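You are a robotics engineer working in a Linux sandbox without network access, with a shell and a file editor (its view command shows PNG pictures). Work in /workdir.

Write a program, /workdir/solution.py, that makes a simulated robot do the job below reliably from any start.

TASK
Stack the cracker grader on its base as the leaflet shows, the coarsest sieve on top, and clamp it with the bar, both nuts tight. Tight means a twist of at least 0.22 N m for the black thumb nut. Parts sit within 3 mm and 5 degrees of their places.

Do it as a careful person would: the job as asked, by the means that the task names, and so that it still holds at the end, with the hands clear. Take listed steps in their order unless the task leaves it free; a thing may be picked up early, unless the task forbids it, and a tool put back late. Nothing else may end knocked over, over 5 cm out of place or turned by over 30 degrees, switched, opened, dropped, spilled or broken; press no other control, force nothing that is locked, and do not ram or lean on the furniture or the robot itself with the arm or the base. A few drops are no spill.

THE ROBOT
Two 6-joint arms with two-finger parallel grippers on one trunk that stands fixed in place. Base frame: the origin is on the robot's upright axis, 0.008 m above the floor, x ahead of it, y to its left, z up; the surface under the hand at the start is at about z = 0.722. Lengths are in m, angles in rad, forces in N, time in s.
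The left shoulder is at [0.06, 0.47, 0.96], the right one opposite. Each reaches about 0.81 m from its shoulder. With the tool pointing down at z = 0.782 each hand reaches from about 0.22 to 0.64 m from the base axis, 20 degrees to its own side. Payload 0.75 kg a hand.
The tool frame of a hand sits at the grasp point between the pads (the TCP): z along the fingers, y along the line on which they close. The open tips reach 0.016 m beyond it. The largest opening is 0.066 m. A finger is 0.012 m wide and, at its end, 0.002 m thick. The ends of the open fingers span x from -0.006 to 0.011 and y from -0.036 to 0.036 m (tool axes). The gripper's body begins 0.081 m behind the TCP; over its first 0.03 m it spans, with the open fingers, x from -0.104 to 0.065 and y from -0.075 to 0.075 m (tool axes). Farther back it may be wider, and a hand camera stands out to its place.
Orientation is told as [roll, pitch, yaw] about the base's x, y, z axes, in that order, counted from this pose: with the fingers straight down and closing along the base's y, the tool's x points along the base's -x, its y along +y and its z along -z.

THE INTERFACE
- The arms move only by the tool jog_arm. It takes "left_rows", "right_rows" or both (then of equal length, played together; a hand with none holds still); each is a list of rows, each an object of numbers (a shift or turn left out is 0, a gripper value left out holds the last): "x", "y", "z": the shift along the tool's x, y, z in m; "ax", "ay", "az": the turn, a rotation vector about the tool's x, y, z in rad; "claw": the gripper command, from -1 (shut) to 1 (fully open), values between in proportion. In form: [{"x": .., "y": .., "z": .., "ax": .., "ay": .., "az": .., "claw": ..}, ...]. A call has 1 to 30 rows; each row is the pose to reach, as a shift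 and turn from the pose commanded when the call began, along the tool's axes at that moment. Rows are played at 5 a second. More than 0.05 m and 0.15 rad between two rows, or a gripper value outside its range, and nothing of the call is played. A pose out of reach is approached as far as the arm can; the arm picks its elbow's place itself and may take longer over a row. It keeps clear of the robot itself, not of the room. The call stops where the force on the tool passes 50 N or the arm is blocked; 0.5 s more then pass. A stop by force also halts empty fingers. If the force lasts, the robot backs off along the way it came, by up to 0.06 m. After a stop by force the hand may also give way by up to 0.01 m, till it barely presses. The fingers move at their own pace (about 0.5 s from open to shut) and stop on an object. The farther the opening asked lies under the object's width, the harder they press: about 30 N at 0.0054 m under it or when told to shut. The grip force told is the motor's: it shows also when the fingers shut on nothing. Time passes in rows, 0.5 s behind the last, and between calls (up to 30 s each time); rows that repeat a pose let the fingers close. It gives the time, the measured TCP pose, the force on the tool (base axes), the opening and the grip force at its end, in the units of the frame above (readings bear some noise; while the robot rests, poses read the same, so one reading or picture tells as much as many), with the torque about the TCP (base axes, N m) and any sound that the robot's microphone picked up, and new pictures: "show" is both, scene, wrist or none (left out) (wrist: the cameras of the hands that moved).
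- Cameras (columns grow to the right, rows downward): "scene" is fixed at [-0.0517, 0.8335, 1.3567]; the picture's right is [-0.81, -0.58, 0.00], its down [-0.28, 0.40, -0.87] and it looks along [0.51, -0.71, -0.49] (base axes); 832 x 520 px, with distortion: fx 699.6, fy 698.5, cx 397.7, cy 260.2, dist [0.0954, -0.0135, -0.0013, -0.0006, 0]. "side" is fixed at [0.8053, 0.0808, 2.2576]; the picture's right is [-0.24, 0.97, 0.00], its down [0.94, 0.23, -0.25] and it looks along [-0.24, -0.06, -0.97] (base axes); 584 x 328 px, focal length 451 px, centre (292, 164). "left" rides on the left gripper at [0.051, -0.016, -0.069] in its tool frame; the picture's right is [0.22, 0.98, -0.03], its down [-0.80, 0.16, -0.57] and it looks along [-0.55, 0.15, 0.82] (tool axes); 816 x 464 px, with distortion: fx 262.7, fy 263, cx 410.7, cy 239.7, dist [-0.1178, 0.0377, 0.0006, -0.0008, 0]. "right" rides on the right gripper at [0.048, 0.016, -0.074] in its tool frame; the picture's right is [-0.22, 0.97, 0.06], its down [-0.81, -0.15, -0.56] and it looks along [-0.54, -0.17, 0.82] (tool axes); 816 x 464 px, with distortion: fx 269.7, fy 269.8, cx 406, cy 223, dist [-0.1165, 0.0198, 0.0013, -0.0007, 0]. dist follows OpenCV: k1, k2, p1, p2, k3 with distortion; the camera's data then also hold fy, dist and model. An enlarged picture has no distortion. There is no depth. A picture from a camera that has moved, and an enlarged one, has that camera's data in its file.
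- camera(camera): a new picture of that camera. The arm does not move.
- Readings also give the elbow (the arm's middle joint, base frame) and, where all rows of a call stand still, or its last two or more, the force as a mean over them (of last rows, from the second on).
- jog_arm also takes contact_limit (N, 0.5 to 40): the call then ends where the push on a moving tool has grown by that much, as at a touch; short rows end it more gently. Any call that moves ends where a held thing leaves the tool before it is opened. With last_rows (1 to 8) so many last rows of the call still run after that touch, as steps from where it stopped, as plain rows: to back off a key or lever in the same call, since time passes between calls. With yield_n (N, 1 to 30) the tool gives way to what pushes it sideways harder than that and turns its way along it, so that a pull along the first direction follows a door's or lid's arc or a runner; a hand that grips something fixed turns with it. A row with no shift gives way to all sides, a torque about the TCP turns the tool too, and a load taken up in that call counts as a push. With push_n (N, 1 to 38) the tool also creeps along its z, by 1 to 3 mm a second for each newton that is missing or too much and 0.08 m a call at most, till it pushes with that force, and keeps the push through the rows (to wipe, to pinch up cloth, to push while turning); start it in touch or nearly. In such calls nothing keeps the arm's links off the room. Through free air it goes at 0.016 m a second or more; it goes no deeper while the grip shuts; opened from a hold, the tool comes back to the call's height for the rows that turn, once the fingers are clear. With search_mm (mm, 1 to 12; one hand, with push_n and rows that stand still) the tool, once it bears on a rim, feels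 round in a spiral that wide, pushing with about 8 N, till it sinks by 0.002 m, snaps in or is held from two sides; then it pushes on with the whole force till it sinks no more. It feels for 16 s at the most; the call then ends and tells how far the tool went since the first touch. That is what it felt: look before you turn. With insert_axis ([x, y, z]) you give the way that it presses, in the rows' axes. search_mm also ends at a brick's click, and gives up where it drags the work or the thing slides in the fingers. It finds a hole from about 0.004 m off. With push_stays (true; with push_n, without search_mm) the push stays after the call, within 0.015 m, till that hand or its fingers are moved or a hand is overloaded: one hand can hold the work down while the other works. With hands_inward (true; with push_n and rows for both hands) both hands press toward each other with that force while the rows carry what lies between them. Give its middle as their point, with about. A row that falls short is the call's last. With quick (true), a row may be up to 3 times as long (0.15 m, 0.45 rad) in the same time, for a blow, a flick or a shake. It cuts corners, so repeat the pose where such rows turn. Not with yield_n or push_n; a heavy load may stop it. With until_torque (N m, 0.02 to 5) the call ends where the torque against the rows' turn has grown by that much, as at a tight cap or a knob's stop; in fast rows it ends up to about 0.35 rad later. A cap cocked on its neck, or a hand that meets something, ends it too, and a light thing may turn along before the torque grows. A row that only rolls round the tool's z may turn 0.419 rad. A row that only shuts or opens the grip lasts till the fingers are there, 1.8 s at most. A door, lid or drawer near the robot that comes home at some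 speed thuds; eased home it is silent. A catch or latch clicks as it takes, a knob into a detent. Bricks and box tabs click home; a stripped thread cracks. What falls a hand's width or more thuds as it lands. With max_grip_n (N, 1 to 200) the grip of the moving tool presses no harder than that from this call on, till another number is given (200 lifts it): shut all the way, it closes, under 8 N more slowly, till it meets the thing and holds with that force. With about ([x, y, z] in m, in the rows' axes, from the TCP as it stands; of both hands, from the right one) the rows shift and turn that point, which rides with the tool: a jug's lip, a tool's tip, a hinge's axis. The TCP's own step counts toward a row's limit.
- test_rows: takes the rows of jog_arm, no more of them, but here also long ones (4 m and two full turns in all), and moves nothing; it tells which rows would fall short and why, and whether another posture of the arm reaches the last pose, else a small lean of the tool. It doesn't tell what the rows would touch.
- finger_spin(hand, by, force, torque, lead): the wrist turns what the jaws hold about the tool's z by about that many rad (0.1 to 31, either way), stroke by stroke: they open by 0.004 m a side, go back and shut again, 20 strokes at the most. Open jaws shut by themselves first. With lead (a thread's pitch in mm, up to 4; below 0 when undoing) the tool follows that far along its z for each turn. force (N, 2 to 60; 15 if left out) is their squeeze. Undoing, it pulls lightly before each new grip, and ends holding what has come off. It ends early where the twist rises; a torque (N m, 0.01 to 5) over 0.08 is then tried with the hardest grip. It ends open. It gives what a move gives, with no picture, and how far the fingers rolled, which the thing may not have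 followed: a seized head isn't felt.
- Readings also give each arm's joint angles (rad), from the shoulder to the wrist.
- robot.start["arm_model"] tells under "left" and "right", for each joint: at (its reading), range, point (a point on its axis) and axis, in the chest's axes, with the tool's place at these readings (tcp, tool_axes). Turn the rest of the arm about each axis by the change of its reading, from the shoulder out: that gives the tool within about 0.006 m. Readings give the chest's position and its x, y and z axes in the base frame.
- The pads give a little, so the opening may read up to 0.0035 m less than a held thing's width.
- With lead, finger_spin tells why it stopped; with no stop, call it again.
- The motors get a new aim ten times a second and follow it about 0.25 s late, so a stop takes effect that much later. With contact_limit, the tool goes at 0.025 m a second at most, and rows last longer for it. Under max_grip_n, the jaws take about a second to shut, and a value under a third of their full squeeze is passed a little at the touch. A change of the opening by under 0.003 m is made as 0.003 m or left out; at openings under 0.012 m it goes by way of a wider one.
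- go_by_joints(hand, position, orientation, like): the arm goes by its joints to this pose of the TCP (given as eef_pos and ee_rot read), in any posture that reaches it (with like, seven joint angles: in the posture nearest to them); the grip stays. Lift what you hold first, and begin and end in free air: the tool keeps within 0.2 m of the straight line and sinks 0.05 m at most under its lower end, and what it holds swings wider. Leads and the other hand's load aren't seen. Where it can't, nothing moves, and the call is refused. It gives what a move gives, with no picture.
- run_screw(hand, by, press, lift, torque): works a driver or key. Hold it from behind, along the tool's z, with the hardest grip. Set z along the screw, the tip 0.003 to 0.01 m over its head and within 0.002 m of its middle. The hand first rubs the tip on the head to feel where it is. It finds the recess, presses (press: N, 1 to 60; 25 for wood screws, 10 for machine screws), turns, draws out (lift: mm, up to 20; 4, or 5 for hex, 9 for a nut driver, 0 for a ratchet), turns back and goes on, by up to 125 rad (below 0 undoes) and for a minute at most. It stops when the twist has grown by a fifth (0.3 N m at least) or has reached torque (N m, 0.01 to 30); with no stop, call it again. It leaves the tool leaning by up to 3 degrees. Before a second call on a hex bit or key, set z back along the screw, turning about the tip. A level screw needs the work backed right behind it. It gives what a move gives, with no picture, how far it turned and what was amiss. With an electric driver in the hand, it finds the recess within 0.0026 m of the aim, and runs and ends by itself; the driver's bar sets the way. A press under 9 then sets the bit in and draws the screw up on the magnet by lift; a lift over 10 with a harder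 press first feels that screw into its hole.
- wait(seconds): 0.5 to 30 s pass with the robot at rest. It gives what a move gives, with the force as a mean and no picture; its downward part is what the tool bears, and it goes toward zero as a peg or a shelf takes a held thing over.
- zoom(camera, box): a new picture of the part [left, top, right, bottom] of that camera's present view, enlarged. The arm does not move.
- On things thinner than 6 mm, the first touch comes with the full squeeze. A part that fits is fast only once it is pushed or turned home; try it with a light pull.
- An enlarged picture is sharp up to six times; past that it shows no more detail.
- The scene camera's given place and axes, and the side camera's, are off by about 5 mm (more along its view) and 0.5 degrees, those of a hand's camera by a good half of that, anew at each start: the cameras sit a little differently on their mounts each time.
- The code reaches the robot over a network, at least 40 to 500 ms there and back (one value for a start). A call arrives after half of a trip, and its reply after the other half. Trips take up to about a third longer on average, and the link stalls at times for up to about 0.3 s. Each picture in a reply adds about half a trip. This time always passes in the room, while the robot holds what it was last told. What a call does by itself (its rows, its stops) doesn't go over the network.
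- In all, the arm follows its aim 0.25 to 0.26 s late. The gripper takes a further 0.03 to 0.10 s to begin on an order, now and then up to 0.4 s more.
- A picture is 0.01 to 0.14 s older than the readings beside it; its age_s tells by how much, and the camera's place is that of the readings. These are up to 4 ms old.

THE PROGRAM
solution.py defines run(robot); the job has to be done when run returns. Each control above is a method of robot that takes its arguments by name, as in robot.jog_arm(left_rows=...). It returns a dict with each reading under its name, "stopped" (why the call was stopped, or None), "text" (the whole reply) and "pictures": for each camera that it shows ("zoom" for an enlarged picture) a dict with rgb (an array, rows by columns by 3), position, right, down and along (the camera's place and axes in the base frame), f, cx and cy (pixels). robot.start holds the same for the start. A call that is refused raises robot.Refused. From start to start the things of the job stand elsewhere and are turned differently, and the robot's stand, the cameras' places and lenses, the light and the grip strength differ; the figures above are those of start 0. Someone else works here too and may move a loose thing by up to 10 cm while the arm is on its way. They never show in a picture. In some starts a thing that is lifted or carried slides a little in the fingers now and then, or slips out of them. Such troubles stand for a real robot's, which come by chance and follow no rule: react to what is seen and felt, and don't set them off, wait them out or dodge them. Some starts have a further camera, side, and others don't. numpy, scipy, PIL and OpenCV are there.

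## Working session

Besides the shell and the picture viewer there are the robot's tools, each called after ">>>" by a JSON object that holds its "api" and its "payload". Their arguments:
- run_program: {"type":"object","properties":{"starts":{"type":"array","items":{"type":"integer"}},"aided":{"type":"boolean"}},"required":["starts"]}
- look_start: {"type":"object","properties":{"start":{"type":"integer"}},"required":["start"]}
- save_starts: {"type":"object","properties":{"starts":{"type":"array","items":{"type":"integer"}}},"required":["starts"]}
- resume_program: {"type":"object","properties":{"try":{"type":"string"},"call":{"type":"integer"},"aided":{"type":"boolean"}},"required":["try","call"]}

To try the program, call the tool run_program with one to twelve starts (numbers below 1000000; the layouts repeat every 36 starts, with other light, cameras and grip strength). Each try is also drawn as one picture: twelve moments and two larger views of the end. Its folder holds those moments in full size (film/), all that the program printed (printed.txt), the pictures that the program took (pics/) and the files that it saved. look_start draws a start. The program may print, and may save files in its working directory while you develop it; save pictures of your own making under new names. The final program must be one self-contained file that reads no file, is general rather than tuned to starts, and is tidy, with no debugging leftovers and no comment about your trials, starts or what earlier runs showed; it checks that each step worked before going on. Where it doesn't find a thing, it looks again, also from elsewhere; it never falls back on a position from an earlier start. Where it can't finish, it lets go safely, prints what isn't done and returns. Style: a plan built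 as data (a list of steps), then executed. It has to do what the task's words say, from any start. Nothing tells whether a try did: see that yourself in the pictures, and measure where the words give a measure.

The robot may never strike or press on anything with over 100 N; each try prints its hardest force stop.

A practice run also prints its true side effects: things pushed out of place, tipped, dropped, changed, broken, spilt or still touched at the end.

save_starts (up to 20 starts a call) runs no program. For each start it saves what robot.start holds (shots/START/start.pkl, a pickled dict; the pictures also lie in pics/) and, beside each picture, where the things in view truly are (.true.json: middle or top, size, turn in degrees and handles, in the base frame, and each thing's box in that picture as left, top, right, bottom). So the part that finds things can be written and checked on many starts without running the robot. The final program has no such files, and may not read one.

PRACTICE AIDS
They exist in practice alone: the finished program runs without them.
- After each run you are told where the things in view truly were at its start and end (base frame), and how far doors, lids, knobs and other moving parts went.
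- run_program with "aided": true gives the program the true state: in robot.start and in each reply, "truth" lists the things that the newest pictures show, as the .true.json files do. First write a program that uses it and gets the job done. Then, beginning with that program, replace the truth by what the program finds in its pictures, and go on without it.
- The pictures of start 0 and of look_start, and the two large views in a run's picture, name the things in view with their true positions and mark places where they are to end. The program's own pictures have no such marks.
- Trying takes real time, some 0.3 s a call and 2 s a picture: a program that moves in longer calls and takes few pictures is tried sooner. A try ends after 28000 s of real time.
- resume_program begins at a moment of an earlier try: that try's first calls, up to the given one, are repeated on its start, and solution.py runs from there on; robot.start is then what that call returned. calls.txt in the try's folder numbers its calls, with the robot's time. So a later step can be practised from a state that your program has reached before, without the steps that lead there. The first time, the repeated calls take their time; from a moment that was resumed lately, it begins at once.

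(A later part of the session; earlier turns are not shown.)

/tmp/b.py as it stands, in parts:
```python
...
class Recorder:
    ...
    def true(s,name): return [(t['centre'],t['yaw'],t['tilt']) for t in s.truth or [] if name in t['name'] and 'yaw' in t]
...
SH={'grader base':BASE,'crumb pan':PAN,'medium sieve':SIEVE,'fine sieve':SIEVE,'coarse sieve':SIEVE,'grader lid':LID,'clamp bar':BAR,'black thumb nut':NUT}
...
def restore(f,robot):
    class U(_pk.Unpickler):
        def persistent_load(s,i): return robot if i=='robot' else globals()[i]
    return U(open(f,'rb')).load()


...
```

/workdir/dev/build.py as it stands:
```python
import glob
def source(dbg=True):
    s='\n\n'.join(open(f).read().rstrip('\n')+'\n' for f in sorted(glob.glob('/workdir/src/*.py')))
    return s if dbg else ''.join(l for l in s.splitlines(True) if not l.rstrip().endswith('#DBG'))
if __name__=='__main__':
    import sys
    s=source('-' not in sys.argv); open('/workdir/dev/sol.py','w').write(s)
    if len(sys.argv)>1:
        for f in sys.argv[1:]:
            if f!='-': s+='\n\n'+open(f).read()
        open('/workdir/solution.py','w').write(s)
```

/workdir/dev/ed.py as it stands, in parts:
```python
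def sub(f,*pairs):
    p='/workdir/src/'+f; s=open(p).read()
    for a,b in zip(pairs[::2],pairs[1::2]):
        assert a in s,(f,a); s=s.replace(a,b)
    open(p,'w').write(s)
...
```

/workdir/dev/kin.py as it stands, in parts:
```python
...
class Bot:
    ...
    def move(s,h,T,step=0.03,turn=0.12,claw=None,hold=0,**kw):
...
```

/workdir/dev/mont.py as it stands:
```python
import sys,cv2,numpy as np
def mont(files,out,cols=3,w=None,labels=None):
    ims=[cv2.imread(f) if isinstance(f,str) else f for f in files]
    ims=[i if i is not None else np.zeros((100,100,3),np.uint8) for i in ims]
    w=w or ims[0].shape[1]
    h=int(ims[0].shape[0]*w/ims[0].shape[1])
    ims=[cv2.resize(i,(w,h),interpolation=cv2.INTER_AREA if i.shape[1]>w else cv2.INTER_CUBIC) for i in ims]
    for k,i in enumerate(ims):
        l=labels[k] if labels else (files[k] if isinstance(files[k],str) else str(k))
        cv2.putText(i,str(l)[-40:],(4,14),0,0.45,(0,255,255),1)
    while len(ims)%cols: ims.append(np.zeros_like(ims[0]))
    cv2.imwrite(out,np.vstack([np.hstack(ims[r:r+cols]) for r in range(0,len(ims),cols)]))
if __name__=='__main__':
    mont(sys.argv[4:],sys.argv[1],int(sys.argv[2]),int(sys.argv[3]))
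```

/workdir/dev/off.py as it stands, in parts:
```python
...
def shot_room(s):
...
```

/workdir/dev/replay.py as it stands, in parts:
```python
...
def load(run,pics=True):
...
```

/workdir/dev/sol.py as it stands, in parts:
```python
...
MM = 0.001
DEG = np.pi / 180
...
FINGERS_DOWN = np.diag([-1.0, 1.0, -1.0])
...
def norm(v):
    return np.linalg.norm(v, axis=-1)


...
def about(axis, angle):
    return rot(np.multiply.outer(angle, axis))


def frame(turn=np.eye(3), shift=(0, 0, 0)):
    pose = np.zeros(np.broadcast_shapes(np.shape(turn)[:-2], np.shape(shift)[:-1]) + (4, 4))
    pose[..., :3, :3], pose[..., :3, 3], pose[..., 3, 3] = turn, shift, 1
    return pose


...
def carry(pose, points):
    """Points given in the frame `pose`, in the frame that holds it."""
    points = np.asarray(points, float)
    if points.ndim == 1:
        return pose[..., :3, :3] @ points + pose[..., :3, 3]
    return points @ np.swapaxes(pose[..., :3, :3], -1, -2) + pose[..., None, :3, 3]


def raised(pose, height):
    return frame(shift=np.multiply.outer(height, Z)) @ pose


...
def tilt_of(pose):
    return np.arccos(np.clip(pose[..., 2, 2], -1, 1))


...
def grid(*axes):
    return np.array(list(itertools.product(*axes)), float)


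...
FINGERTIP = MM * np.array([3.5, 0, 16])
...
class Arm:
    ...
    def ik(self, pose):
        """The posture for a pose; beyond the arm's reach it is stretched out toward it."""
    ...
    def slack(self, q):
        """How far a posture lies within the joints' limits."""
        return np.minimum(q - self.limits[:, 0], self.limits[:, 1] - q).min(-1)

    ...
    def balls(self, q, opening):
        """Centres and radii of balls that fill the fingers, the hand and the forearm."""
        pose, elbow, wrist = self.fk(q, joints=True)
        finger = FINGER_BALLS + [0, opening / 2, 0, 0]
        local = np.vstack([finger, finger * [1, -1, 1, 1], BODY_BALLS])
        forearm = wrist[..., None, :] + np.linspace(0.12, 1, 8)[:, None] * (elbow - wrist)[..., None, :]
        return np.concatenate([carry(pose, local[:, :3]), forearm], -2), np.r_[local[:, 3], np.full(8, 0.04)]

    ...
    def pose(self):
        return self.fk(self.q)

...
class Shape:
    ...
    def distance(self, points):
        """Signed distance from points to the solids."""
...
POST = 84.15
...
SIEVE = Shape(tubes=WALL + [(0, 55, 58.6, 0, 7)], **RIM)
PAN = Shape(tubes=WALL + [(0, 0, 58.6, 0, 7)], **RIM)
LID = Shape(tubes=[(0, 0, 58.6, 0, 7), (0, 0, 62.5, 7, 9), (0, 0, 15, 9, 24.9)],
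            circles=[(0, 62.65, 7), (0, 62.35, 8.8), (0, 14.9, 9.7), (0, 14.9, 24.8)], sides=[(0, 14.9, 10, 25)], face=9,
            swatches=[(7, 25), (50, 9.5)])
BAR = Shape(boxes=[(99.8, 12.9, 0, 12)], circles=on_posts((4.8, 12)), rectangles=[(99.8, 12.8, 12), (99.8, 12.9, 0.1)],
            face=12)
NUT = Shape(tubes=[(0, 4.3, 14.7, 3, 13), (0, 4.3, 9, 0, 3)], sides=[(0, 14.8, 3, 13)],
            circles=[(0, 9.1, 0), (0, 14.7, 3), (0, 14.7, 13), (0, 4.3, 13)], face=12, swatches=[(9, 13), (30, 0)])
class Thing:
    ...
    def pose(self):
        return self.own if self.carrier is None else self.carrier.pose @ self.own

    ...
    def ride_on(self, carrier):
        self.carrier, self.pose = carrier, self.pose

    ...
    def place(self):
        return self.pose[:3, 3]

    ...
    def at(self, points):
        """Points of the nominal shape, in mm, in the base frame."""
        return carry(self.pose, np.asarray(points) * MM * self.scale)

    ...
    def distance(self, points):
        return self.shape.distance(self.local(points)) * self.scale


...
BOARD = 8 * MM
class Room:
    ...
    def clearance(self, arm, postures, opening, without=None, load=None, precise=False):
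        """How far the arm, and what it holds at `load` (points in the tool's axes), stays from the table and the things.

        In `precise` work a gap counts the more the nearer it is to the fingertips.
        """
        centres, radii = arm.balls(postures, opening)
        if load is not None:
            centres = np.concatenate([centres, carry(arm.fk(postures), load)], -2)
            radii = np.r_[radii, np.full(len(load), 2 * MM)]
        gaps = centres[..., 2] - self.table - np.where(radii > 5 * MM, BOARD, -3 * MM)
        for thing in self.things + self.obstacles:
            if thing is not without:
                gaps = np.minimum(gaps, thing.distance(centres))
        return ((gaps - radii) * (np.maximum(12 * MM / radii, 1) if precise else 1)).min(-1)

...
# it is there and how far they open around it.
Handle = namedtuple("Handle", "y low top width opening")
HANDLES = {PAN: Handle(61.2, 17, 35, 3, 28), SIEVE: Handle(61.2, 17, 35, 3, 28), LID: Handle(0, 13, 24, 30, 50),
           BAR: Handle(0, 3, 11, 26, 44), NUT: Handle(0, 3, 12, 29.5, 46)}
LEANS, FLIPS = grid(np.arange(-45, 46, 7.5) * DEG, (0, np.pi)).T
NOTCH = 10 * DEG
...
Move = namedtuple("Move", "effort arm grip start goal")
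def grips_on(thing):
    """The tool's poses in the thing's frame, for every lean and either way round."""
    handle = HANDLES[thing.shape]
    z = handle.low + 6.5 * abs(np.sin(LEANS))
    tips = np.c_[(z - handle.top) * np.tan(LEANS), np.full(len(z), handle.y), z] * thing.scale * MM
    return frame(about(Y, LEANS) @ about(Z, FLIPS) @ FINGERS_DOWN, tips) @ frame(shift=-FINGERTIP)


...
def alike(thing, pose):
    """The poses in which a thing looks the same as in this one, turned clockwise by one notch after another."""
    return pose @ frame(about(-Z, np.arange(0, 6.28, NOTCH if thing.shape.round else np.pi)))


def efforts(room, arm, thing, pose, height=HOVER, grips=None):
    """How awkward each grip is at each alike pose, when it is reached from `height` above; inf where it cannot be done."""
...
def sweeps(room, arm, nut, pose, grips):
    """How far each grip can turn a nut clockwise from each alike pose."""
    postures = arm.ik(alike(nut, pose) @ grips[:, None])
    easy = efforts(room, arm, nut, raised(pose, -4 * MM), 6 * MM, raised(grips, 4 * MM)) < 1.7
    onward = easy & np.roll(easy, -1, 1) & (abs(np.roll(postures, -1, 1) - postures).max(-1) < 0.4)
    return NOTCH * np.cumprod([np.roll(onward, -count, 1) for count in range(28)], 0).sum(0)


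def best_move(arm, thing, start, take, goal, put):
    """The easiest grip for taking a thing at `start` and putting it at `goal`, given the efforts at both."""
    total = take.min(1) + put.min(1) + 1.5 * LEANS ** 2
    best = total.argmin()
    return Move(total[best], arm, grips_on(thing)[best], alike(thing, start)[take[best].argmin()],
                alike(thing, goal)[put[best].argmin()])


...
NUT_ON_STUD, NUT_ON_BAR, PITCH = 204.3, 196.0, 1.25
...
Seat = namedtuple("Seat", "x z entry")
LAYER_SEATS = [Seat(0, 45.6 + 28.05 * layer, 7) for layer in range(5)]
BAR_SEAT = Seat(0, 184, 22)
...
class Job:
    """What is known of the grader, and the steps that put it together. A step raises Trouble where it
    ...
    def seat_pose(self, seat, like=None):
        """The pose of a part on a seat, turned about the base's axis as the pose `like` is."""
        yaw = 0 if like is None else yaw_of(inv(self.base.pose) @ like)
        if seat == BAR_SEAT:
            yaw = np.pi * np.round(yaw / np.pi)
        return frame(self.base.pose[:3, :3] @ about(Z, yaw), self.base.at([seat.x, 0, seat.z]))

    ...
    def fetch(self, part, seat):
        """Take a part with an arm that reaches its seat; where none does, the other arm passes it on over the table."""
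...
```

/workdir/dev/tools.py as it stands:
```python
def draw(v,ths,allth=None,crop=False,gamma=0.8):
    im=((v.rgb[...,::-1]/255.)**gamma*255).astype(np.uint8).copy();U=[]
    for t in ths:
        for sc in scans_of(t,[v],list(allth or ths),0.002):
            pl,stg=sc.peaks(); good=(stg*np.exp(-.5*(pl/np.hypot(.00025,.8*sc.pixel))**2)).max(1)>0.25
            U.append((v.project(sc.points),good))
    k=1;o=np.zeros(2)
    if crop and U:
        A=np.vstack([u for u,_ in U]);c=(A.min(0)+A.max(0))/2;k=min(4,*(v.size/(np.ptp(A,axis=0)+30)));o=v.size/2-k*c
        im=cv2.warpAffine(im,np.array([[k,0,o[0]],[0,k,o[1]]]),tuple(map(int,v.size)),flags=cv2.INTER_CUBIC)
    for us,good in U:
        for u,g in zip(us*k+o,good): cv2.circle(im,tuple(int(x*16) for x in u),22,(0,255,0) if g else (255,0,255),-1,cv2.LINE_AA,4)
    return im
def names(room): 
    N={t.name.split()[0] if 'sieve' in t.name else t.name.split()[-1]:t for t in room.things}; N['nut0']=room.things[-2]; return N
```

View /tmp/m.png

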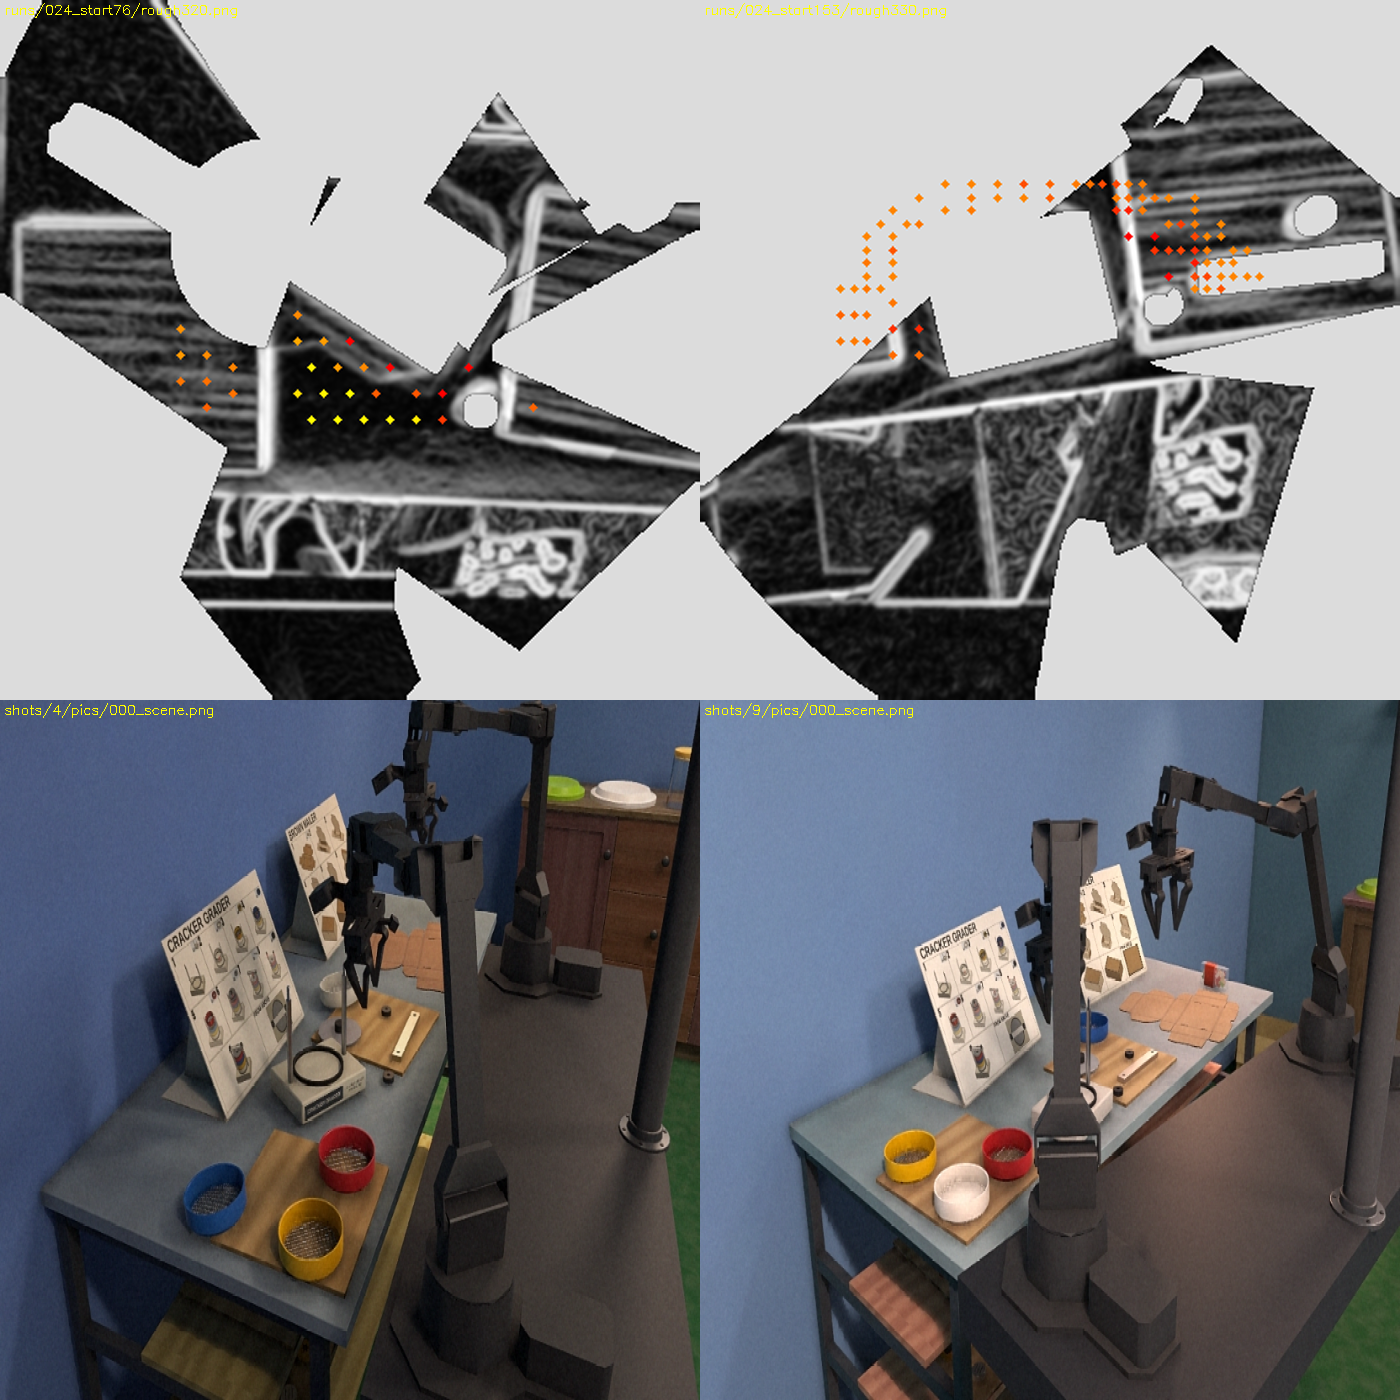

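```bash
cd /workdir && cat > dev/t21.py <<'E'
from off import *
job=restore('/workdir/runs/024_start153/step10.pkl',None)
R=job.arms[1]; print(R.upper,R.fore,R.hand)
goal=job.seat_pose(BAR_SEAT); G=grips_on(job.bar)
print([ (o.name,o.place,o.pose[:3,2],o.shape.boxes) for o in job.room.obstacles])
for dx in (0,-0.04):
  for g in range(0,10):
    for k in range(1):
        T=alike(job.bar,goal)[k]@frame(shift=X*dx)@G[g]; 
        if T[1,2]<0: T=alike(job.bar,goal)[k]@frame(shift=X*dx)@G[-1-g]
        q=R.ik(raised(T,np.array([0,.042])))
        c,r=R.balls(q,.044)
        print(dx,round(LEANS[g]/DEG),q[0],q[1],R.slack(q),{t.name[:5]:round((t.distance(c)-r).min()*1000) for t in [job.base]+job.room.obstacles})
E
python3 dev/t21.py; cat src/i_leaflet.py src/h_find.py
```

```text
0.30587495811197096 0.3000193827071845 0.19972135589365503
[('trunk', array([-0.02,  0.  ,  0.  ]), array([0., 0., 1.]), array([[0.2 , 0.62, 0.  , 0.84]])), ('leaflet', array([0.87, 0.04, 0.87]), array([-0.82, -0.28,  0.5 ]), array([[ 0.23,  0.17, -0.06,  0.  ]])), ('leaflet', array([ 1.  , -0.64,  0.87]), array([-0.86, -0.1 ,  0.5 ]), array([[ 0.24,  0.17, -0.06,  0.  ]]))]
0 -45 [ 0.67  1.2   0.39  0.75  1.26 -1.27] [ 0.67  1.23  0.19  0.72  1.39 -1.15] [ 0.01 -0.19] {'base': 8, 'trunk': 202, 'leafl': 533}
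0 -45 [0.66 1.18 0.44 0.75 1.24 1.84] [0.66 1.19 0.28 0.73 1.35 1.95] [ 0.06 -0.1 ] {'base': 33, 'trunk': 211, 'leafl': 480}
0 -38 [ 0.7   1.37  0.    0.58  1.47 -1.08] [ 0.7   1.3   0.    0.58  1.52 -1.04] [-0.38 -0.38] {'base': 16, 'trunk': 168, 'leafl': 542}
0 -38 [0.69 1.28 0.18 0.59 1.39 2.  ] [0.69 1.31 0.   0.58 1.52 2.09] [-0.2  -0.38] {'base': 38, 'trunk': 183, 'leafl': 492}
0 -30 [ 0.73  1.35  0.    0.46  1.53 -1.03] [ 0.73  1.28  0.    0.46  1.59 -1.  ] [-0.38 -0.38] {'base': 23, 'trunk': 169, 'leafl': 552}
0 -30 [0.72 1.35 0.   0.46 1.53 2.1 ] [0.72 1.29 0.   0.46 1.59 2.13] [-0.38 -0.38] {'base': 34, 'trunk': 169, 'leafl': 506}
0 -22 [ 0.77  1.33  0.    0.34  1.6  -0.99] [ 0.77  1.27  0.    0.34  1.66 -0.97] [-0.38 -0.38] {'base': 32, 'trunk': 169, 'leafl': 561}
0 -22 [0.76 1.34 0.   0.34 1.6  2.14] [0.76 1.27 0.   0.34 1.66 2.16] [-0.38 -0.38] {'base': 29, 'trunk': 169, 'leafl': 521}
0 -15 [ 0.8   1.33  0.    0.23  1.67 -0.96] [ 0.8   1.27  0.    0.23  1.73 -0.95] [-0.38 -0.38] {'base': 26, 'trunk': 168, 'leafl': 570}
0 -15 [0.8  1.33 0.   0.23 1.67 2.17] [0.8  1.27 0.   0.23 1.73 2.18] [-0.38 -0.38] {'base': 23, 'trunk': 168, 'leafl': 536}
-0.04 -45 [ 0.6   1.09  0.6   0.78  1.23 -1.39] [ 0.6   1.08  0.48  0.75  1.32 -1.3 ] [0.2 0.1] {'base': 26, 'trunk': 236, 'leafl': 504}
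-0.04 -45 [0.59 1.09 0.63 0.79 1.22 1.73] [0.59 1.07 0.52 0.76 1.31 1.82] [0.21 0.14] {'base': 24, 'trunk': 238, 'leafl': 452}
-0.04 -38 [ 0.64  1.14  0.45  0.62  1.32 -1.26] [ 0.64  1.16  0.27  0.6   1.45 -1.16] [ 0.07 -0.11] {'base': 28, 'trunk': 220, 'leafl': 512}
-0.04 -38 [0.63 1.12 0.5  0.63 1.3  1.86] [0.63 1.13 0.34 0.61 1.42 1.95] [ 0.12 -0.04] {'base': 26, 'trunk': 226, 'leafl': 464}
-0.04 -30 [ 0.67  1.24  0.2   0.48  1.48 -1.13] [ 0.67  1.27  0.    0.48  1.62 -1.05] [-0.18 -0.38] {'base': 30, 'trunk': 192, 'leafl': 521}
-0.04 -30 [0.66 1.2  0.29 0.48 1.44 1.98] [0.66 1.28 0.   0.48 1.62 2.08] [-0.09 -0.38] {'base': 27, 'trunk': 192, 'leafl': 477}
-0.04 -22 [ 0.71  1.33  0.    0.35  1.63 -1.04] [ 0.71  1.26  0.    0.35  1.69 -1.02] [-0.38 -0.38] {'base': 21, 'trunk': 176, 'leafl': 532}
-0.04 -22 [0.7  1.33 0.   0.35 1.63 2.09] [0.7  1.26 0.   0.36 1.69 2.11] [-0.38 -0.38] {'base': 22, 'trunk': 176, 'leafl': 492}
-0.04 -15 [ 0.75  1.32  0.    0.23  1.69 -1.02] [ 0.75  1.26  0.    0.24  1.75 -1.  ] [-0.38 -0.38] {'base': 10, 'trunk': 174, 'leafl': 542}
-0.04 -15 [0.74 1.32 0.   0.23 1.69 2.12] [0.74 1.26 0.   0.24 1.75 2.13] [-0.38 -0.38] {'base': 10, 'trunk': 175, 'leafl': 508}
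# ---------------------------------------------------------------- the leaflet

def standing_sheets(spots, table):
    """The printed sheets that lean on the table, each as a slab with x to its right and y up its page."""
    random = np.random.default_rng(0)
    spots = spots[(spots[:, 2] > table + 0.05) & (spots[:, 2] < table + 0.3) & (norm(spots[:, :2]) < 1.4)]
    sheets = []
    while len(spots) >= 10:
        a, b, c = spots[random.integers(len(spots), size=(3, 3000))]
        normals = unit(np.cross(b - a, c - a))
        on = (abs(np.einsum("nij,nj->ni", spots - a[:, None], normals)) < 5 * MM) & (norm(spots - a[:, None]) < 0.26)
        on = on[np.argmax(on.sum(1) * (abs(abs(normals[:, 2]) - 0.5) < 0.25))]
        if on.sum() < 10:
            break
        printed, spots = spots[on], spots[~on]
        middle = printed.mean(0)
        normal = np.linalg.svd(printed - middle)[2][2]
        normal *= np.sign(normal[2])
        right = unit(np.cross(Z, normal))
        up = np.cross(normal, right)
        across = (printed - middle) @ right
        if printed[:, 2].std() > 0.02 and across.std() > 0.03:
            middle += right * (across.max() + across.min()) / 2 + up * ((table - middle[2]) / up[2] + 0.16)
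            slab = Shape(boxes=[(np.clip(430 - np.ptp(across) / 2 / MM, 230, 300), 165, -60, 0)])
            sheets.append(Thing("leaflet", slab, frame(np.c_[right, up, normal], middle)))
    return sheets


def upper_colour(sheet, view, things):
    """Whether the yellow or the blue sieve lies on the other in the sheet's pictures; None where it does not tell."""
    points = sheet.at(level_cells((0, 0), (0.46, 0.3)) / CELL)
    seen = view.sees(points.reshape(-1, 3), things).reshape(points.shape[:2])
    if seen.mean() < 0.2:
        return None
    colours = np.log(cv2.GaussianBlur(view.colours(points), (0, 0), 0.7) + 8)
    red, green, blue = np.moveaxis(colours - np.median(colours[seen], 0), -1, 0)
    is_yellow = seen & (green - blue > 0.3) & (red - green < 0.6 * (green - blue))
    is_blue = seen & (blue - red > 0.25)

    def lying_on(upper, lower):
        return sum(np.sum(upper[:, rise:] & lower[:, :-rise]) for rise in range(4, 10))

    yellow_up, blue_up = lying_on(is_yellow, is_blue), lying_on(is_blue, is_yellow)
    LOG('leaflet',yellow_up,blue_up); im=view.colours(points)[...,::-1]; m=im.copy(); m[is_yellow]=(0,255,255); m[is_blue]=(255,0,0); m[~seen]=0; cv2.imwrite('leaflet.png',np.rot90(np.vstack([im,m])).astype(np.uint8))#DBG
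    if max(yellow_up, blue_up) < 2 * min(yellow_up, blue_up) + 150:
        return None
    return "yellow" if yellow_up > blue_up else "blue"
# ---------------------------------------------------------------- finding things

CELL = 2 * MM


def level_cells(middle, half):
    x, y = (CELL * np.arange(-count, count + 1) for count in np.round(half * np.ones(2) / CELL))
    return np.stack(np.broadcast_arrays(middle[0] + x[:, None], middle[1] + y, 0), -1)


def chart(views, cells, things=()):
    """The edges that the pictures show on a level grid of cells, each as its strength times e^(2i direction),
    and which cells they show at all, past the things."""
    total, count = np.zeros(cells.shape[:2], complex), np.full(cells.shape[:2], 0.5)
    for view in views:
        seen = view.shows(cells) & (unit(view.pose[:3, 3] - cells)[..., 2] > 0.45)
        seen[seen] = ~hidden_by(things, (), view.pose[:3, 3], cells[seen])
        seen = ndimage.minimum_filter(seen, 5)
        if seen.any():
            colours = cv2.GaussianBlur(view.colours(cells), (0, 0), 1)
            by_x, by_y = np.gradient(colours, axis=(0, 1))
            edges = np.sum((by_y - 1j * by_x) ** 2, 2) / (0.3 + colours.mean(2) / 150)
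            total += seen * edges / (abs(edges) + 4 * np.sqrt(abs(edges)) + 6)
            count += seen
    return total / count, count > 1


def likely_poses(thing, views, middle, half, heights):
    """Upright poses within `half` of `middle` at which the pictures show the thing's face, the likeliest first."""
    margin = int(thing.radius / CELL) + 2
    cells = level_cells(middle, np.add(half, margin * CELL))
    points, directions = thing.shape.edges(X)
    on_face = (abs(points[:, 2] - thing.shape.face) < 3 * MM) & (directions[:, 2] == 0)
    best = np.zeros((3, 1, 1))
    for height in heights:
        edges = chart(views, cells + Z * (height + thing.shape.face * thing.scale))[0]
        for yaw in [0] if thing.shape.round else np.arange(0, np.pi, 2 * CELL / thing.radius):
            stencil = np.zeros((2 * margin + 1,) * 2, complex)
            at = np.round(points[on_face] @ about(Z, yaw).T * thing.scale / CELL).astype(int) + margin
            np.add.at(stencil, (at[:, 0], at[:, 1]), (directions[on_face] @ [1, 1j, 0] * np.exp(1j * yaw)) ** 2)
            score = signal.correlate(edges, stencil, "valid", "fft").real / on_face.sum()
            best = np.where(score > best[0], np.broadcast_arrays(score, height, yaw), best)
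    score, height, yaw = best
    peaks = np.argwhere((score == ndimage.maximum_filter(score, 15)) & (score > 0.1))
    return [frame(about(Z, yaw[i, j]), cells[i + margin, j + margin] + Z * height[i, j])
            for i, j in sorted(peaks, key=lambda at: -score[tuple(at)])[:30]]


def colour_of(thing, views, things):
    """The name of the colour that the pictures show where the thing is believed to be."""
    colours = []
    for radius, z in thing.shape.swatches:
        points = thing.at(radius * heading(np.arange(32) * np.pi / 16) + Z * z)
        samples = np.vstack([view.colours(points)[view.sees(points, things + [thing], thing)] for view in views])
        colours.append(np.log(np.median(samples, 0) + 8) if len(samples) else np.full(3, np.nan))
    if not colours:
        return "pale"
    red, green, blue = colours[0]
    signs = {"red": red - green > 0.7, "yellow": green - blue > 0.75, "blue": blue - red > 0.5,
             "black": np.mean(colours[-1] - colours[0]) > 0.2, "pale": True}
    return max(signs, key=signs.get)


def recognise(thing, doubt, views, things, by_colour=True, least=0.5):
    """Fit a thing near where it is believed to be; False, leaving its pose, where it is not there."""
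    undo = remember([thing, *things])
    before=[thing.pose]#DBG
    standing_out = search(thing, doubt, views, things)
    match = refine({thing: doubt}, views, things)
    LOG('rec',thing.name,len(views),step_to(before[0],thing.pose)*1000,'out %.2f match %.2f'%(standing_out,match),colour_of(thing,views,things))#DBG
    if match > least and standing_out > 0.08 and (not by_colour or colour_of(thing, views, things) == thing.colour):
        return True
    undo()
    return False


def find(thing, doubt, views, things, middle, half, heights):
    """Look for a thing in a whole area, with its foot at one of the heights; whether it was found."""
    before, others = thing.pose, [other for other in things if other is not thing]
    for thing.pose in likely_poses(thing, views, middle, half, heights):
        if (all(other.distance(thing.place + Z * thing.height / 2) > 5 * MM for other in others)
                and colour_of(thing, views, others) == thing.colour and recognise(thing, doubt, views, others)):
            return True
    thing.pose = before
    return False
```

```bash
cd /workdir && cat > dev/t21.py <<'E'
from off import *
def tr(k):
    T={}
    for f in glob.glob(f'/workdir/shots/{k}/pics/*.true.json'):
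        j=json.load(open(f)); j=j if isinstance(j,list) else j.get('things')
        for t in j:
            if 'centre' in t: T.setdefault((t['name'],round(t['centre'][0]*50+t['centre'][1]*31)),t)
    return list(T.values())
for k in (0,36,72,1,37,73):
    print(k,' '.join('%s(%d %d y%d)'%(t['name'][-9:],t['centre'][0]*1000,t['centre'][1]*1000,t['yaw']) for t in sorted(tr(k),key=lambda t:t['name']) if t['name'] in SH))
print([ (t['name'],t['size']) for t in tr(0)])
for k in range(36):
    b=[t for t in tr(k) if t['name']=='grader base']
    print(k,[(np.round(t['centre'][:2],2).tolist(),round(t['yaw'])) for t in b],end='; ')
E
python3 dev/t21.py
```

```text
0 thumb nut(466 -213 y38) thumb nut(509 -338 y-80) clamp bar(423 -293 y115) rse sieve(446 375 y-43) crumb pan(645 369 y26) ine sieve(576 -206 y24) ader base(515 11 y-88) rader lid(492 241 y132) ium sieve(663 -345 y-64)
36 thumb nut(466 -213 y38) thumb nut(509 -338 y-80) clamp bar(423 -293 y115) rse sieve(446 375 y-43) crumb pan(645 369 y26) ine sieve(576 -206 y24) ader base(515 11 y-88) rader lid(492 241 y132) ium sieve(663 -345 y-64)
72 thumb nut(466 -213 y38) thumb nut(509 -338 y-80) clamp bar(423 -293 y115) rse sieve(446 375 y-43) crumb pan(645 369 y26) ine sieve(576 -206 y24) ader base(515 11 y-88) rader lid(492 241 y132) ium sieve(663 -345 y-64)
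1 thumb nut(499 -208 y95) thumb nut(440 -222 y175) clamp bar(384 -177 y89) rse sieve(471 294 y176) crumb pan(678 444 y-178) ine sieve(615 -310 y-11) ader base(441 96 y91) rader lid(534 -111 y-6) ium sieve(439 440 y63)
37 thumb nut(499 -208 y95) thumb nut(440 -222 y175) clamp bar(384 -177 y89) rse sieve(471 294 y176) crumb pan(678 444 y-178) ine sieve(615 -310 y-11) ader base(441 96 y91) rader lid(534 -111 y-6) ium sieve(439 440 y63)
73 thumb nut(499 -208 y95) thumb nut(440 -222 y175) clamp bar(384 -177 y89) rse sieve(471 294 y176) crumb pan(678 444 y-178) ine sieve(615 -310 y-11) ader base(441 96 y91) rader lid(534 -111 y-6) ium sieve(439 440 y63)
[('grader base', [0.189, 0.142, 0.195]), ('crumb pan', [0.118, 0.118, 0.033]), ('medium sieve', [0.118, 0.118, 0.033]), ('fine sieve', [0.118, 0.118, 0.033]), ('coarse sieve', [0.118, 0.118, 0.033]), ('grader lid', [0.118, 0.118, 0.025]), ('clamp bar', [0.189, 0.025, 0.011]), ('black thumb nut', [0.028, 0.028, 0.012]), ('black thumb nut', [0.028, 0.028, 0.012]), ('grader parts board', [0.29, 0.29, 0.008])]
0 [([0.52, 0.01], -88)]; 1 [([0.44, 0.1], 91)]; 2 [([0.43, -0.1], -146)]; 3 [([0.36, -0.1], -5)]; 4 [([0.51, -0.05], -122)]; 5 [([0.49, 0.14], -61)]; 6 [([0.43, 0.08], -84)]; 7 [([0.51, -0.02], 90)]; 8 [([0.45, 0.01], -79)]; 9 [([0.48, 0.04], 104)]; 10 [([0.48, -0.05], -119)]; 11 [([0.52, 0.0], 74)]; 12 [([0.37, 0.08], 3)]; 13 [([0.4, 0.08], 177)]; 14 [([0.41, 0.35], -173)]; 15 [([0.5, 0.2], 10)]; 16 [([0.52, -0.0], -99)]; 17 [([0.41, 0.21], 0)]; 18 [([0.5, 0.04], 86)]; 19 [([0.44, 0.13], -29)]; 20 [([0.52, -0.01], 68)]; 21 [([0.4, -0.03], -160)]; 22 [([0.37, 0.07], -4)]; 23 [([0.54, 0.11], 95)]; 24 [([0.46, 0.13], 173)]; 25 [([0.46, 0.0], 101)]; 26 [([0.43, -0.04], -85)]; 27 [([0.54, 0.0], -40)]; 28 [([0.51, 0.15], -79)]; 29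 [([0.35, 0.04], 91)]; 30 [([0.45, 0.1], 5)]; 31 [([0.42, 0.1], -143)]; 32 [([0.4, 0.11], 169)]; 33 [([0.4, 0.03], 89)]; 34 [([0.48, 0.13], 47)]; 35 [([0.42, 0.05], -90)]; 
```

```bash
cd /workdir && cat dev/ed.py && python3 - <<'E'
import sys; sys.path.insert(0,'dev')
from ed import *
sub('f_room','''gaps = centres[..., 2] - self.table - np.where(radii > 5 * MM, BOARD, -3 * MM)''','''gaps = centres[..., 2] - self.table - np.where(precise & (radii < 8 * MM), -BOARD, BOARD)''')
sub('f_room','''In `precise` work a gap counts the more the nearer it is to the fingertips.''','''In `precise` work a gap counts the more the nearer it is to the fingertips, and these may go down to the table.''')
sub('g_grip','''Handle = namedtuple("Handle", "y low top width opening")
HANDLES = {PAN: Handle(61.2, 17, 35, 3, 28), SIEVE: Handle(61.2, 17, 35, 3, 28), LID: Handle(0, 13, 24, 30, 50),
           BAR: Handle(0, 3, 11, 26, 44), NUT: Handle(0, 3, 12, 29.5, 46)}
LEANS, FLIPS = grid(np.arange(-45, 46, 7.5) * DEG, (0, np.pi)).T''','''Handle = namedtuple("Handle", "xs y low top width opening")
BY_THE_WALL = Handle([0], 61.2, 17, 35, 3, 28)
HANDLES = {PAN: BY_THE_WALL, SIEVE: BY_THE_WALL, LID: Handle([0], 0, 13, 24, 30, 50),
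           BAR: Handle([-44, -22, 0, 22, 44], 0, 3, 11, 26, 44), NUT: Handle([0], 0, 3, 12, 29.5, 46)}
LEANS = np.arange(-52.5, 53, 7.5) * DEG''')
sub('g_grip','''    """The tool's poses in the thing's frame, for every lean and either way round."""
    handle = HANDLES[thing.shape]
    z = handle.low + 6.5 * abs(np.sin(LEANS))
    tips = np.c_[(z - handle.top) * np.tan(LEANS), np.full(len(z), handle.y), z] * thing.scale * MM
    return frame(about(Y, LEANS) @ about(Z, FLIPS) @ FINGERS_DOWN, tips) @ frame(shift=-FINGERTIP)''','''    """The tool's poses in the thing's frame, for every place and lean and either way round."""
    handle = HANDLES[thing.shape]
    x, lean, flip = grid(handle.xs, LEANS, (0, np.pi)).T
    z = handle.low + 6.5 * abs(np.sin(lean))
    tips = np.c_[x + (z - handle.top) * np.tan(lean), np.full(len(z), handle.y), z] * thing.scale * MM
    return frame(about(Y, lean) @ about(Z, flip) @ FINGERS_DOWN, tips) @ frame(shift=-FINGERTIP)''')
sub('g_grip','''    total = take.min(1) + put.min(1) + 1.5 * LEANS ** 2
    best = total.argmin()
    return Move(total[best], arm, grips_on(thing)[best], alike(thing, start)[take[best].argmin()],
                alike(thing, goal)[put[best].argmin()])''','''    grips = grips_on(thing)
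    total = take.min(1) + put.min(1) + 1.5 * (np.pi - tilt_of(grips)) ** 2 + 400 * carry(grips, FINGERTIP)[:, 0] ** 2
    best = total.argmin()
    return Move(total[best], arm, grips[best], alike(thing, start)[take[best].argmin()], alike(thing, goal)[put[best].argmin()])''')
E
cat > dev/t22.py <<'E'
from off import *
def tr(k):
    T={}
    for kk in (k,k+36,k+72):
      for f in glob.glob(f'/workdir/shots/{kk}/pics/*.true.json'):
        j=json.load(open(f)); j=j if isinstance(j,list) else j.get('things')
        for t in j:
            if 'centre' in t: T.setdefault((t['name'],round(t['centre'][0]*50+t['centre'][1]*31)),t)
    return list(T.values())
def fake_job(s):
    room=shot_room(s)
    class Rb: start=pickle.load(open(f'/workdir/shots/{s}/start.pkl','rb')); n=0
    job=Job(Rb); job.arms=room.arms; job.room=room; job.things=room.things
    for a in job.arms: a.robot=Rb
    by=lambda n:[t for t in room.things if n in t.name]
    job.base=by('base')[0]; job.layers=[(by(n)+[None])[0] for n in('pan','fine','medium','coarse','lid')]; job.bar=(by('bar')+[None])[0]; job.nuts=by('nut')
    job.ground=list(job.base.at(grid((-90, 90), (-65, 65), [0])))+[t.place for t in room.things]
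    room.look=lambda *a,**k:[]
    return job
def chart(views,cells,things):
    return np.full(cells.shape[:2],.3+0j),np.ones(cells.shape[:2],bool)
if __name__=='__main__':
  os.chdir('/tmp')
  for s in eval(sys.argv[1]):
    job=fake_job(s); out=[]
    if len(sys.argv)>2:
        rs=np.random.default_rng(int(sys.argv[2])+s); F=frame(about(Z,rs.normal()*.03),[rs.normal()*.012,rs.normal()*.015,0])
        for t in job.things+job.room.obstacles[1:]: t.pose=F@t.pose
        job.base.pose=job.base.pose@frame(about(Z,rs.normal()*.15))
    def take(part,move): out[-1]+='%s%d%s/%.1f'%(move.arm.name[0].upper(),round(180-tilt_of(move.grip)/DEG),'x%d'%abs(carry(move.grip,FINGERTIP)[0]*1000) if part.shape is BAR else '',move.effort)
    job.take=take
    def set_down(arm,place): part.pose=place.copy(); part.pose[2,3]=job.room.table-.003; out[-1]+='>'
    job.set_down=set_down
    todo=list(zip(job.layers,LAYER_SEATS))+[(job.bar,BAR_SEAT)]+[('n',Seat(x,NUT_ON_STUD,1.7)) for x in(POST,-POST)]
    for part,seat in todo:
        if part=='n':
            spare=[n for n in job.nuts if not n.carrier]
            part=min(spare,key=lambda nut: norm(nut.place - job.seat_pose(seat)[:3, 3])) if spare else None
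        if part is None: out.append('?'); continue
        out.append(part.name.split()[-1 if 'sieve' not in part.name else 0][0]+':')
        try: job.fetch(part,seat)
        except Trouble: out[-1]+='FAIL'
        part.pose=job.seat_pose(seat); part.ride_on(job.base)
        if part.shape is NUT:
            nut=part; moves=[]; sw={}
            for arm in job.arms:
                t = efforts(job.room, arm, nut, nut.pose) + 3 / (sweeps(job.room, arm, nut, nut.pose, grips_on(nut)) + 0.01)
                moves.append(best_move(arm, nut, nut.pose, t, nut.pose, np.zeros_like(t)))
            m=min(moves,key=effort_of); out[-1]+='[%s%d/%d]'%(m.arm.name[0].upper(),round(180-tilt_of(m.grip)/DEG),round(sweeps(job.room,m.arm,nut,m.start,m.grip[None])[0,0]/DEG))
            part.pose=job.seat_pose(seat._replace(z=196))
    print('%2d'%s,' '.join(out),flush=True)
E
(python3 dev/t22.py 'range(0,18)' > /tmp/a.txt 2>&1 & python3 dev/t22.py 'range(18,36)' > /tmp/b.txt 2>&1; wait; cat /tmp/a.txt /tmp/b.txt)
```

```text
def sub(f,*pairs):
    p='/workdir/src/'+f; s=open(p).read()
    for a,b in zip(pairs[::2],pairs[1::2]):
        assert a in s,(f,a); s=s.replace(a,b)
    open(p,'w').write(s)
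def cut(f,a,b,new):
    p='/workdir/src/'+f; s=open(p).read(); i=s.index(a); j=s.index(b,i) if b else len(s)
    open(p,'w').write(s[:i]+new+s[j:])
 0 p:L15/0.7 f:R22/0.8 m:R22/0.8 c:L22/0.4 l:L30/0.7 b:R45x3/2.2 n:R22/0.8[R38/120] n:FAIL[L22/110]
 1 p:L0/0.3 f:R22/0.9 m:L0/0.0 c:L0/0.0 l:R38/1.3 b:R0x0/0.1>L30x2/1.9 n:R8/0.1>L30/2.1[L0/280] n:R30/0.9[L38/110]
 2 p:R0/0.0 f:R0/0.0 m:R15/0.6 c:L30/0.8 l:L38/1.1 b:R15x1/0.3 n:R8/0.2[R0/280] n:R30/0.8[R30/100]
 3 p:L15/0.6 f:L15/0.5 m:L15/0.5 c:R0/0.0 l:R8/0.1 b:R8x0/0.2 n:R8/0.2[R8/280] n:R8/0.2[R0/280]
 4 p:R15/0.4 f:L30/1.0 m:L30/0.8 c:L30/0.9 l:R22/0.4 b:R22x2/0.5 n:R8/0.2[R0/280] n:R45/1.9[L45/70]
 5 p:L0/0.1 f:R0/0.1>L0/0.1 m:L30/1.2 c:L0/0.0 l:L8/0.1 b:L22x2/0.7 n:R8/0.1>L22/1.8[L38/100] n:R8/0.1>L8/0.9[L0/280]
 6 p:R15/0.7 f:L8/0.1 m:R22/0.6 c:L0/0.0 l:L8/0.0 b:R38x3/1.7 n:R22/0.8[R30/110] n:R8/0.1>L15/1.4[L0/280]
 7 p:R15/0.5 f:L22/0.7 m:L22/0.8 c:L22/0.6 l:R30/0.7 b:R38x2/1.1 n:L22/1.4[L38/120] n:R15/0.5[R30/130]
 8 p:L8/0.3 f:L8/0.2 m:R8/0.3 c:L0/0.1 l:R22/0.5 b:R30x2/0.9 n:R15/0.4[R22/130] n:R38/2.1[L8/280]
 9 p:L15/0.2 f:R38/1.7 m:L0/0.2 c:L0/0.1 l:R30/1.2 b:FAIL n:R45/2.4[L0/280] ?
10 p:L22/0.9 f:R15/0.4 m:L22/0.6 c:R0/0.1 l:L38/0.9 b:R22x2/0.3 n:R0/0.2[R0/280] n:R38/1.6[L38/80]
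11 p:L15/0.6 f:L15/0.5 m:L22/0.5 c:R22/0.6 l:R30/0.9 b:R38x3/1.0 n:L45/3.2[L38/100] n:R22/0.6[R30/120]
12 p:L8/0.1 f:R8/0.3 m:L0/0.0 c:L0/0.0 l:R30/0.7 b:R15x1/0.5>L22x2/1.6 n:R45/1.8[L22/140] n:R22/0.7[L0/280]
13 p:R15/0.6 f:L0/0.0 m:R15/0.5 c:L0/0.1 l:L8/0.0 b:L22x2/1.0 n:R22/0.9[L0/280] n:R45/1.7[L22/130]
14 p:L0/0.0 f:L0/0.1 m:L8/0.0 c:L22/1.0 l:L15/0.1 b:L8x0/0.2 n:L8/0.2[L0/280] n:L15/0.6[L0/280]
15 p:L0/0.0 f:FAIL m:L8/0.1 c:L0/0.0 l:L38/1.3 b:L8x0/0.1 n:L30/1.1[L30/110] n:R15/0.3>L8/0.7[L0/280]
16 p:R15/0.7 f:L15/0.6 m:L22/0.5 c:R22/0.5 l:L30/0.7 b:R38x3/1.0 n:R22/0.7[R22/110] n:R8/0.2>L22/1.7[L30/100]
17 p:L8/0.1 f:FAIL m:L0/0.0 c:R30/1.5>L15/0.5 l:L8/0.0 b:R15x1/0.4>L0x0/0.8 n:L15/0.6[L8/280] n:R15/0.4>L8/0.8[L0/280]
18 p:R22/1.2 f:L8/0.2 m:L0/0.1 c:L8/0.1 l:R38/1.1 b:R45x3/2.0 n:L45/3.3[L22/140] n:R22/0.8[R30/100]
19 p:L0/0.0 f:R38/1.3 m:L0/0.0 c:L0/0.0 l:R45/1.5 b:R8x0/0.2>L8x0/0.7 n:L30/1.5[L38/120] n:R8/0.1>L15/0.9[L0/280]
20 p:R15/0.7 f:R15/0.6 m:L22/0.6 c:L22/0.6 l:L30/0.8 b:R30x2/0.8 n:L45/2.5[L38/90] n:R15/0.5[R22/120]
21 p:L0/0.2 f:L8/0.1 m:L0/0.1 c:R0/0.0 l:R8/0.1 b:R22x2/0.6 n:R0/0.2[R0/280] n:R30/1.0[L38/90]
22 p:R8/0.4 f:R8/0.3 m:L0/0.0 c:L0/0.0 l:L15/0.1 b:R0x0/0.0>L22x2/1.6 n:R38/1.6[L22/130] n:R22/0.6[L0/280]
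23 p:R0/0.4>L8/0.2 f:R0/0.3>L0/0.1 m:L0/0.1 c:L0/0.0 l:L15/0.4 b:R0x0/0.1>L22x2/1.8 n:R15/0.4>L15/1.0[L0/280] n:R45/1.9[L38/60]
24 p:L0/0.0 f:L22/1.0 m:R38/1.5 c:L8/0.1 l:L8/0.0 b:L38x3/1.5 n:L8/0.3[L0/280] n:R8/0.1>L22/1.5[L38/120]
25 p:L15/0.3 f:R8/0.2 m:R0/0.1 c:L15/0.2 l:L22/0.4 b:R38x3/2.0 n:R45/1.7[L0/280] n:R15/0.6[R22/130]
26 p:L15/0.4 f:L15/0.4 m:L15/0.3 c:R0/0.0 l:R8/0.2 b:R15x1/0.3 n:R8/0.2[R0/280] n:R30/0.9[L22/130]
27 p:L22/2.2 f:L30/2.0 m:R22/0.8 c:L22/0.7 l:R38/1.1 b:R8x0/0.1>L30x2/3.1 n:R45/1.8[R45/70] n:R38/1.5[L22/110]
28 p:R0/0.5>L22/1.1 f:L0/0.0 m:R22/0.8>L22/1.0 c:L0/0.0 l:L8/0.1 b:R0x0/0.3>L22x2/1.6 n:L22/1.2[L30/90] n:R15/0.4>L15/1.1[L0/280]
29 p:L0/0.0 f:R8/0.2 m:L0/0.0 c:R0/0.0 l:L15/0.1 b:R15x1/0.3 n:R38/1.3[L0/280] n:R0/0.2[R0/280]
30 p:L0/0.0 f:R30/1.1 m:L0/0.0 c:L0/0.0 l:R38/1.3 b:R0x0/0.1>L22x2/1.8 n:L22/0.9[L30/110] n:R30/1.2[L0/280]
31 p:R22/1.6 f:R22/1.3 m:L15/0.2 c:L8/0.1 l:L0/0.0 b:R38x2/1.3 n:R22/0.8[L0/280] n:R8/0.2>L8/1.3[L8/280]
32 p:R22/0.8 f:L8/0.1 m:L0/0.0 c:R22/0.7 l:L0/0.0 b:L38x3/1.6 n:L22/0.8[L0/280] n:R45/2.0[L22/130]
33 p:L0/0.1 f:L0/0.0 m:L0/0.0 c:R0/0.1 l:R22/0.4 b:R30x2/0.6 n:R45/1.8[L0/280] n:R8/0.2[R0/280]
34 p:L15/0.2 f:L8/0.1 m:L38/1.5 c:L0/0.0 l:R15/0.3>L8/0.1 b:R8x0/2.5>L8x0/0.9 n:L22/1.0[L15/140] n:R38/1.2[L0/280]
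35 p:R15/0.5 f:R15/0.7 m:L8/0.1 c:L0/0.0 l:L8/0.1 b:R38x3/1.0 n:FAIL[R22/130] n:R0/0.1>L38/3.7[L0/280]Traceback (most recent call last):
  File "<stdin>", line 3, in <module>
  File "/workdir/dev/ed.py", line 2, in sub
    p='/workdir/src/'+f; s=open(p).read()
                           ~~~~^^^
FileNotFoundError: [Errno 2] No such file or directory: '/workdir/src/f_room'
```

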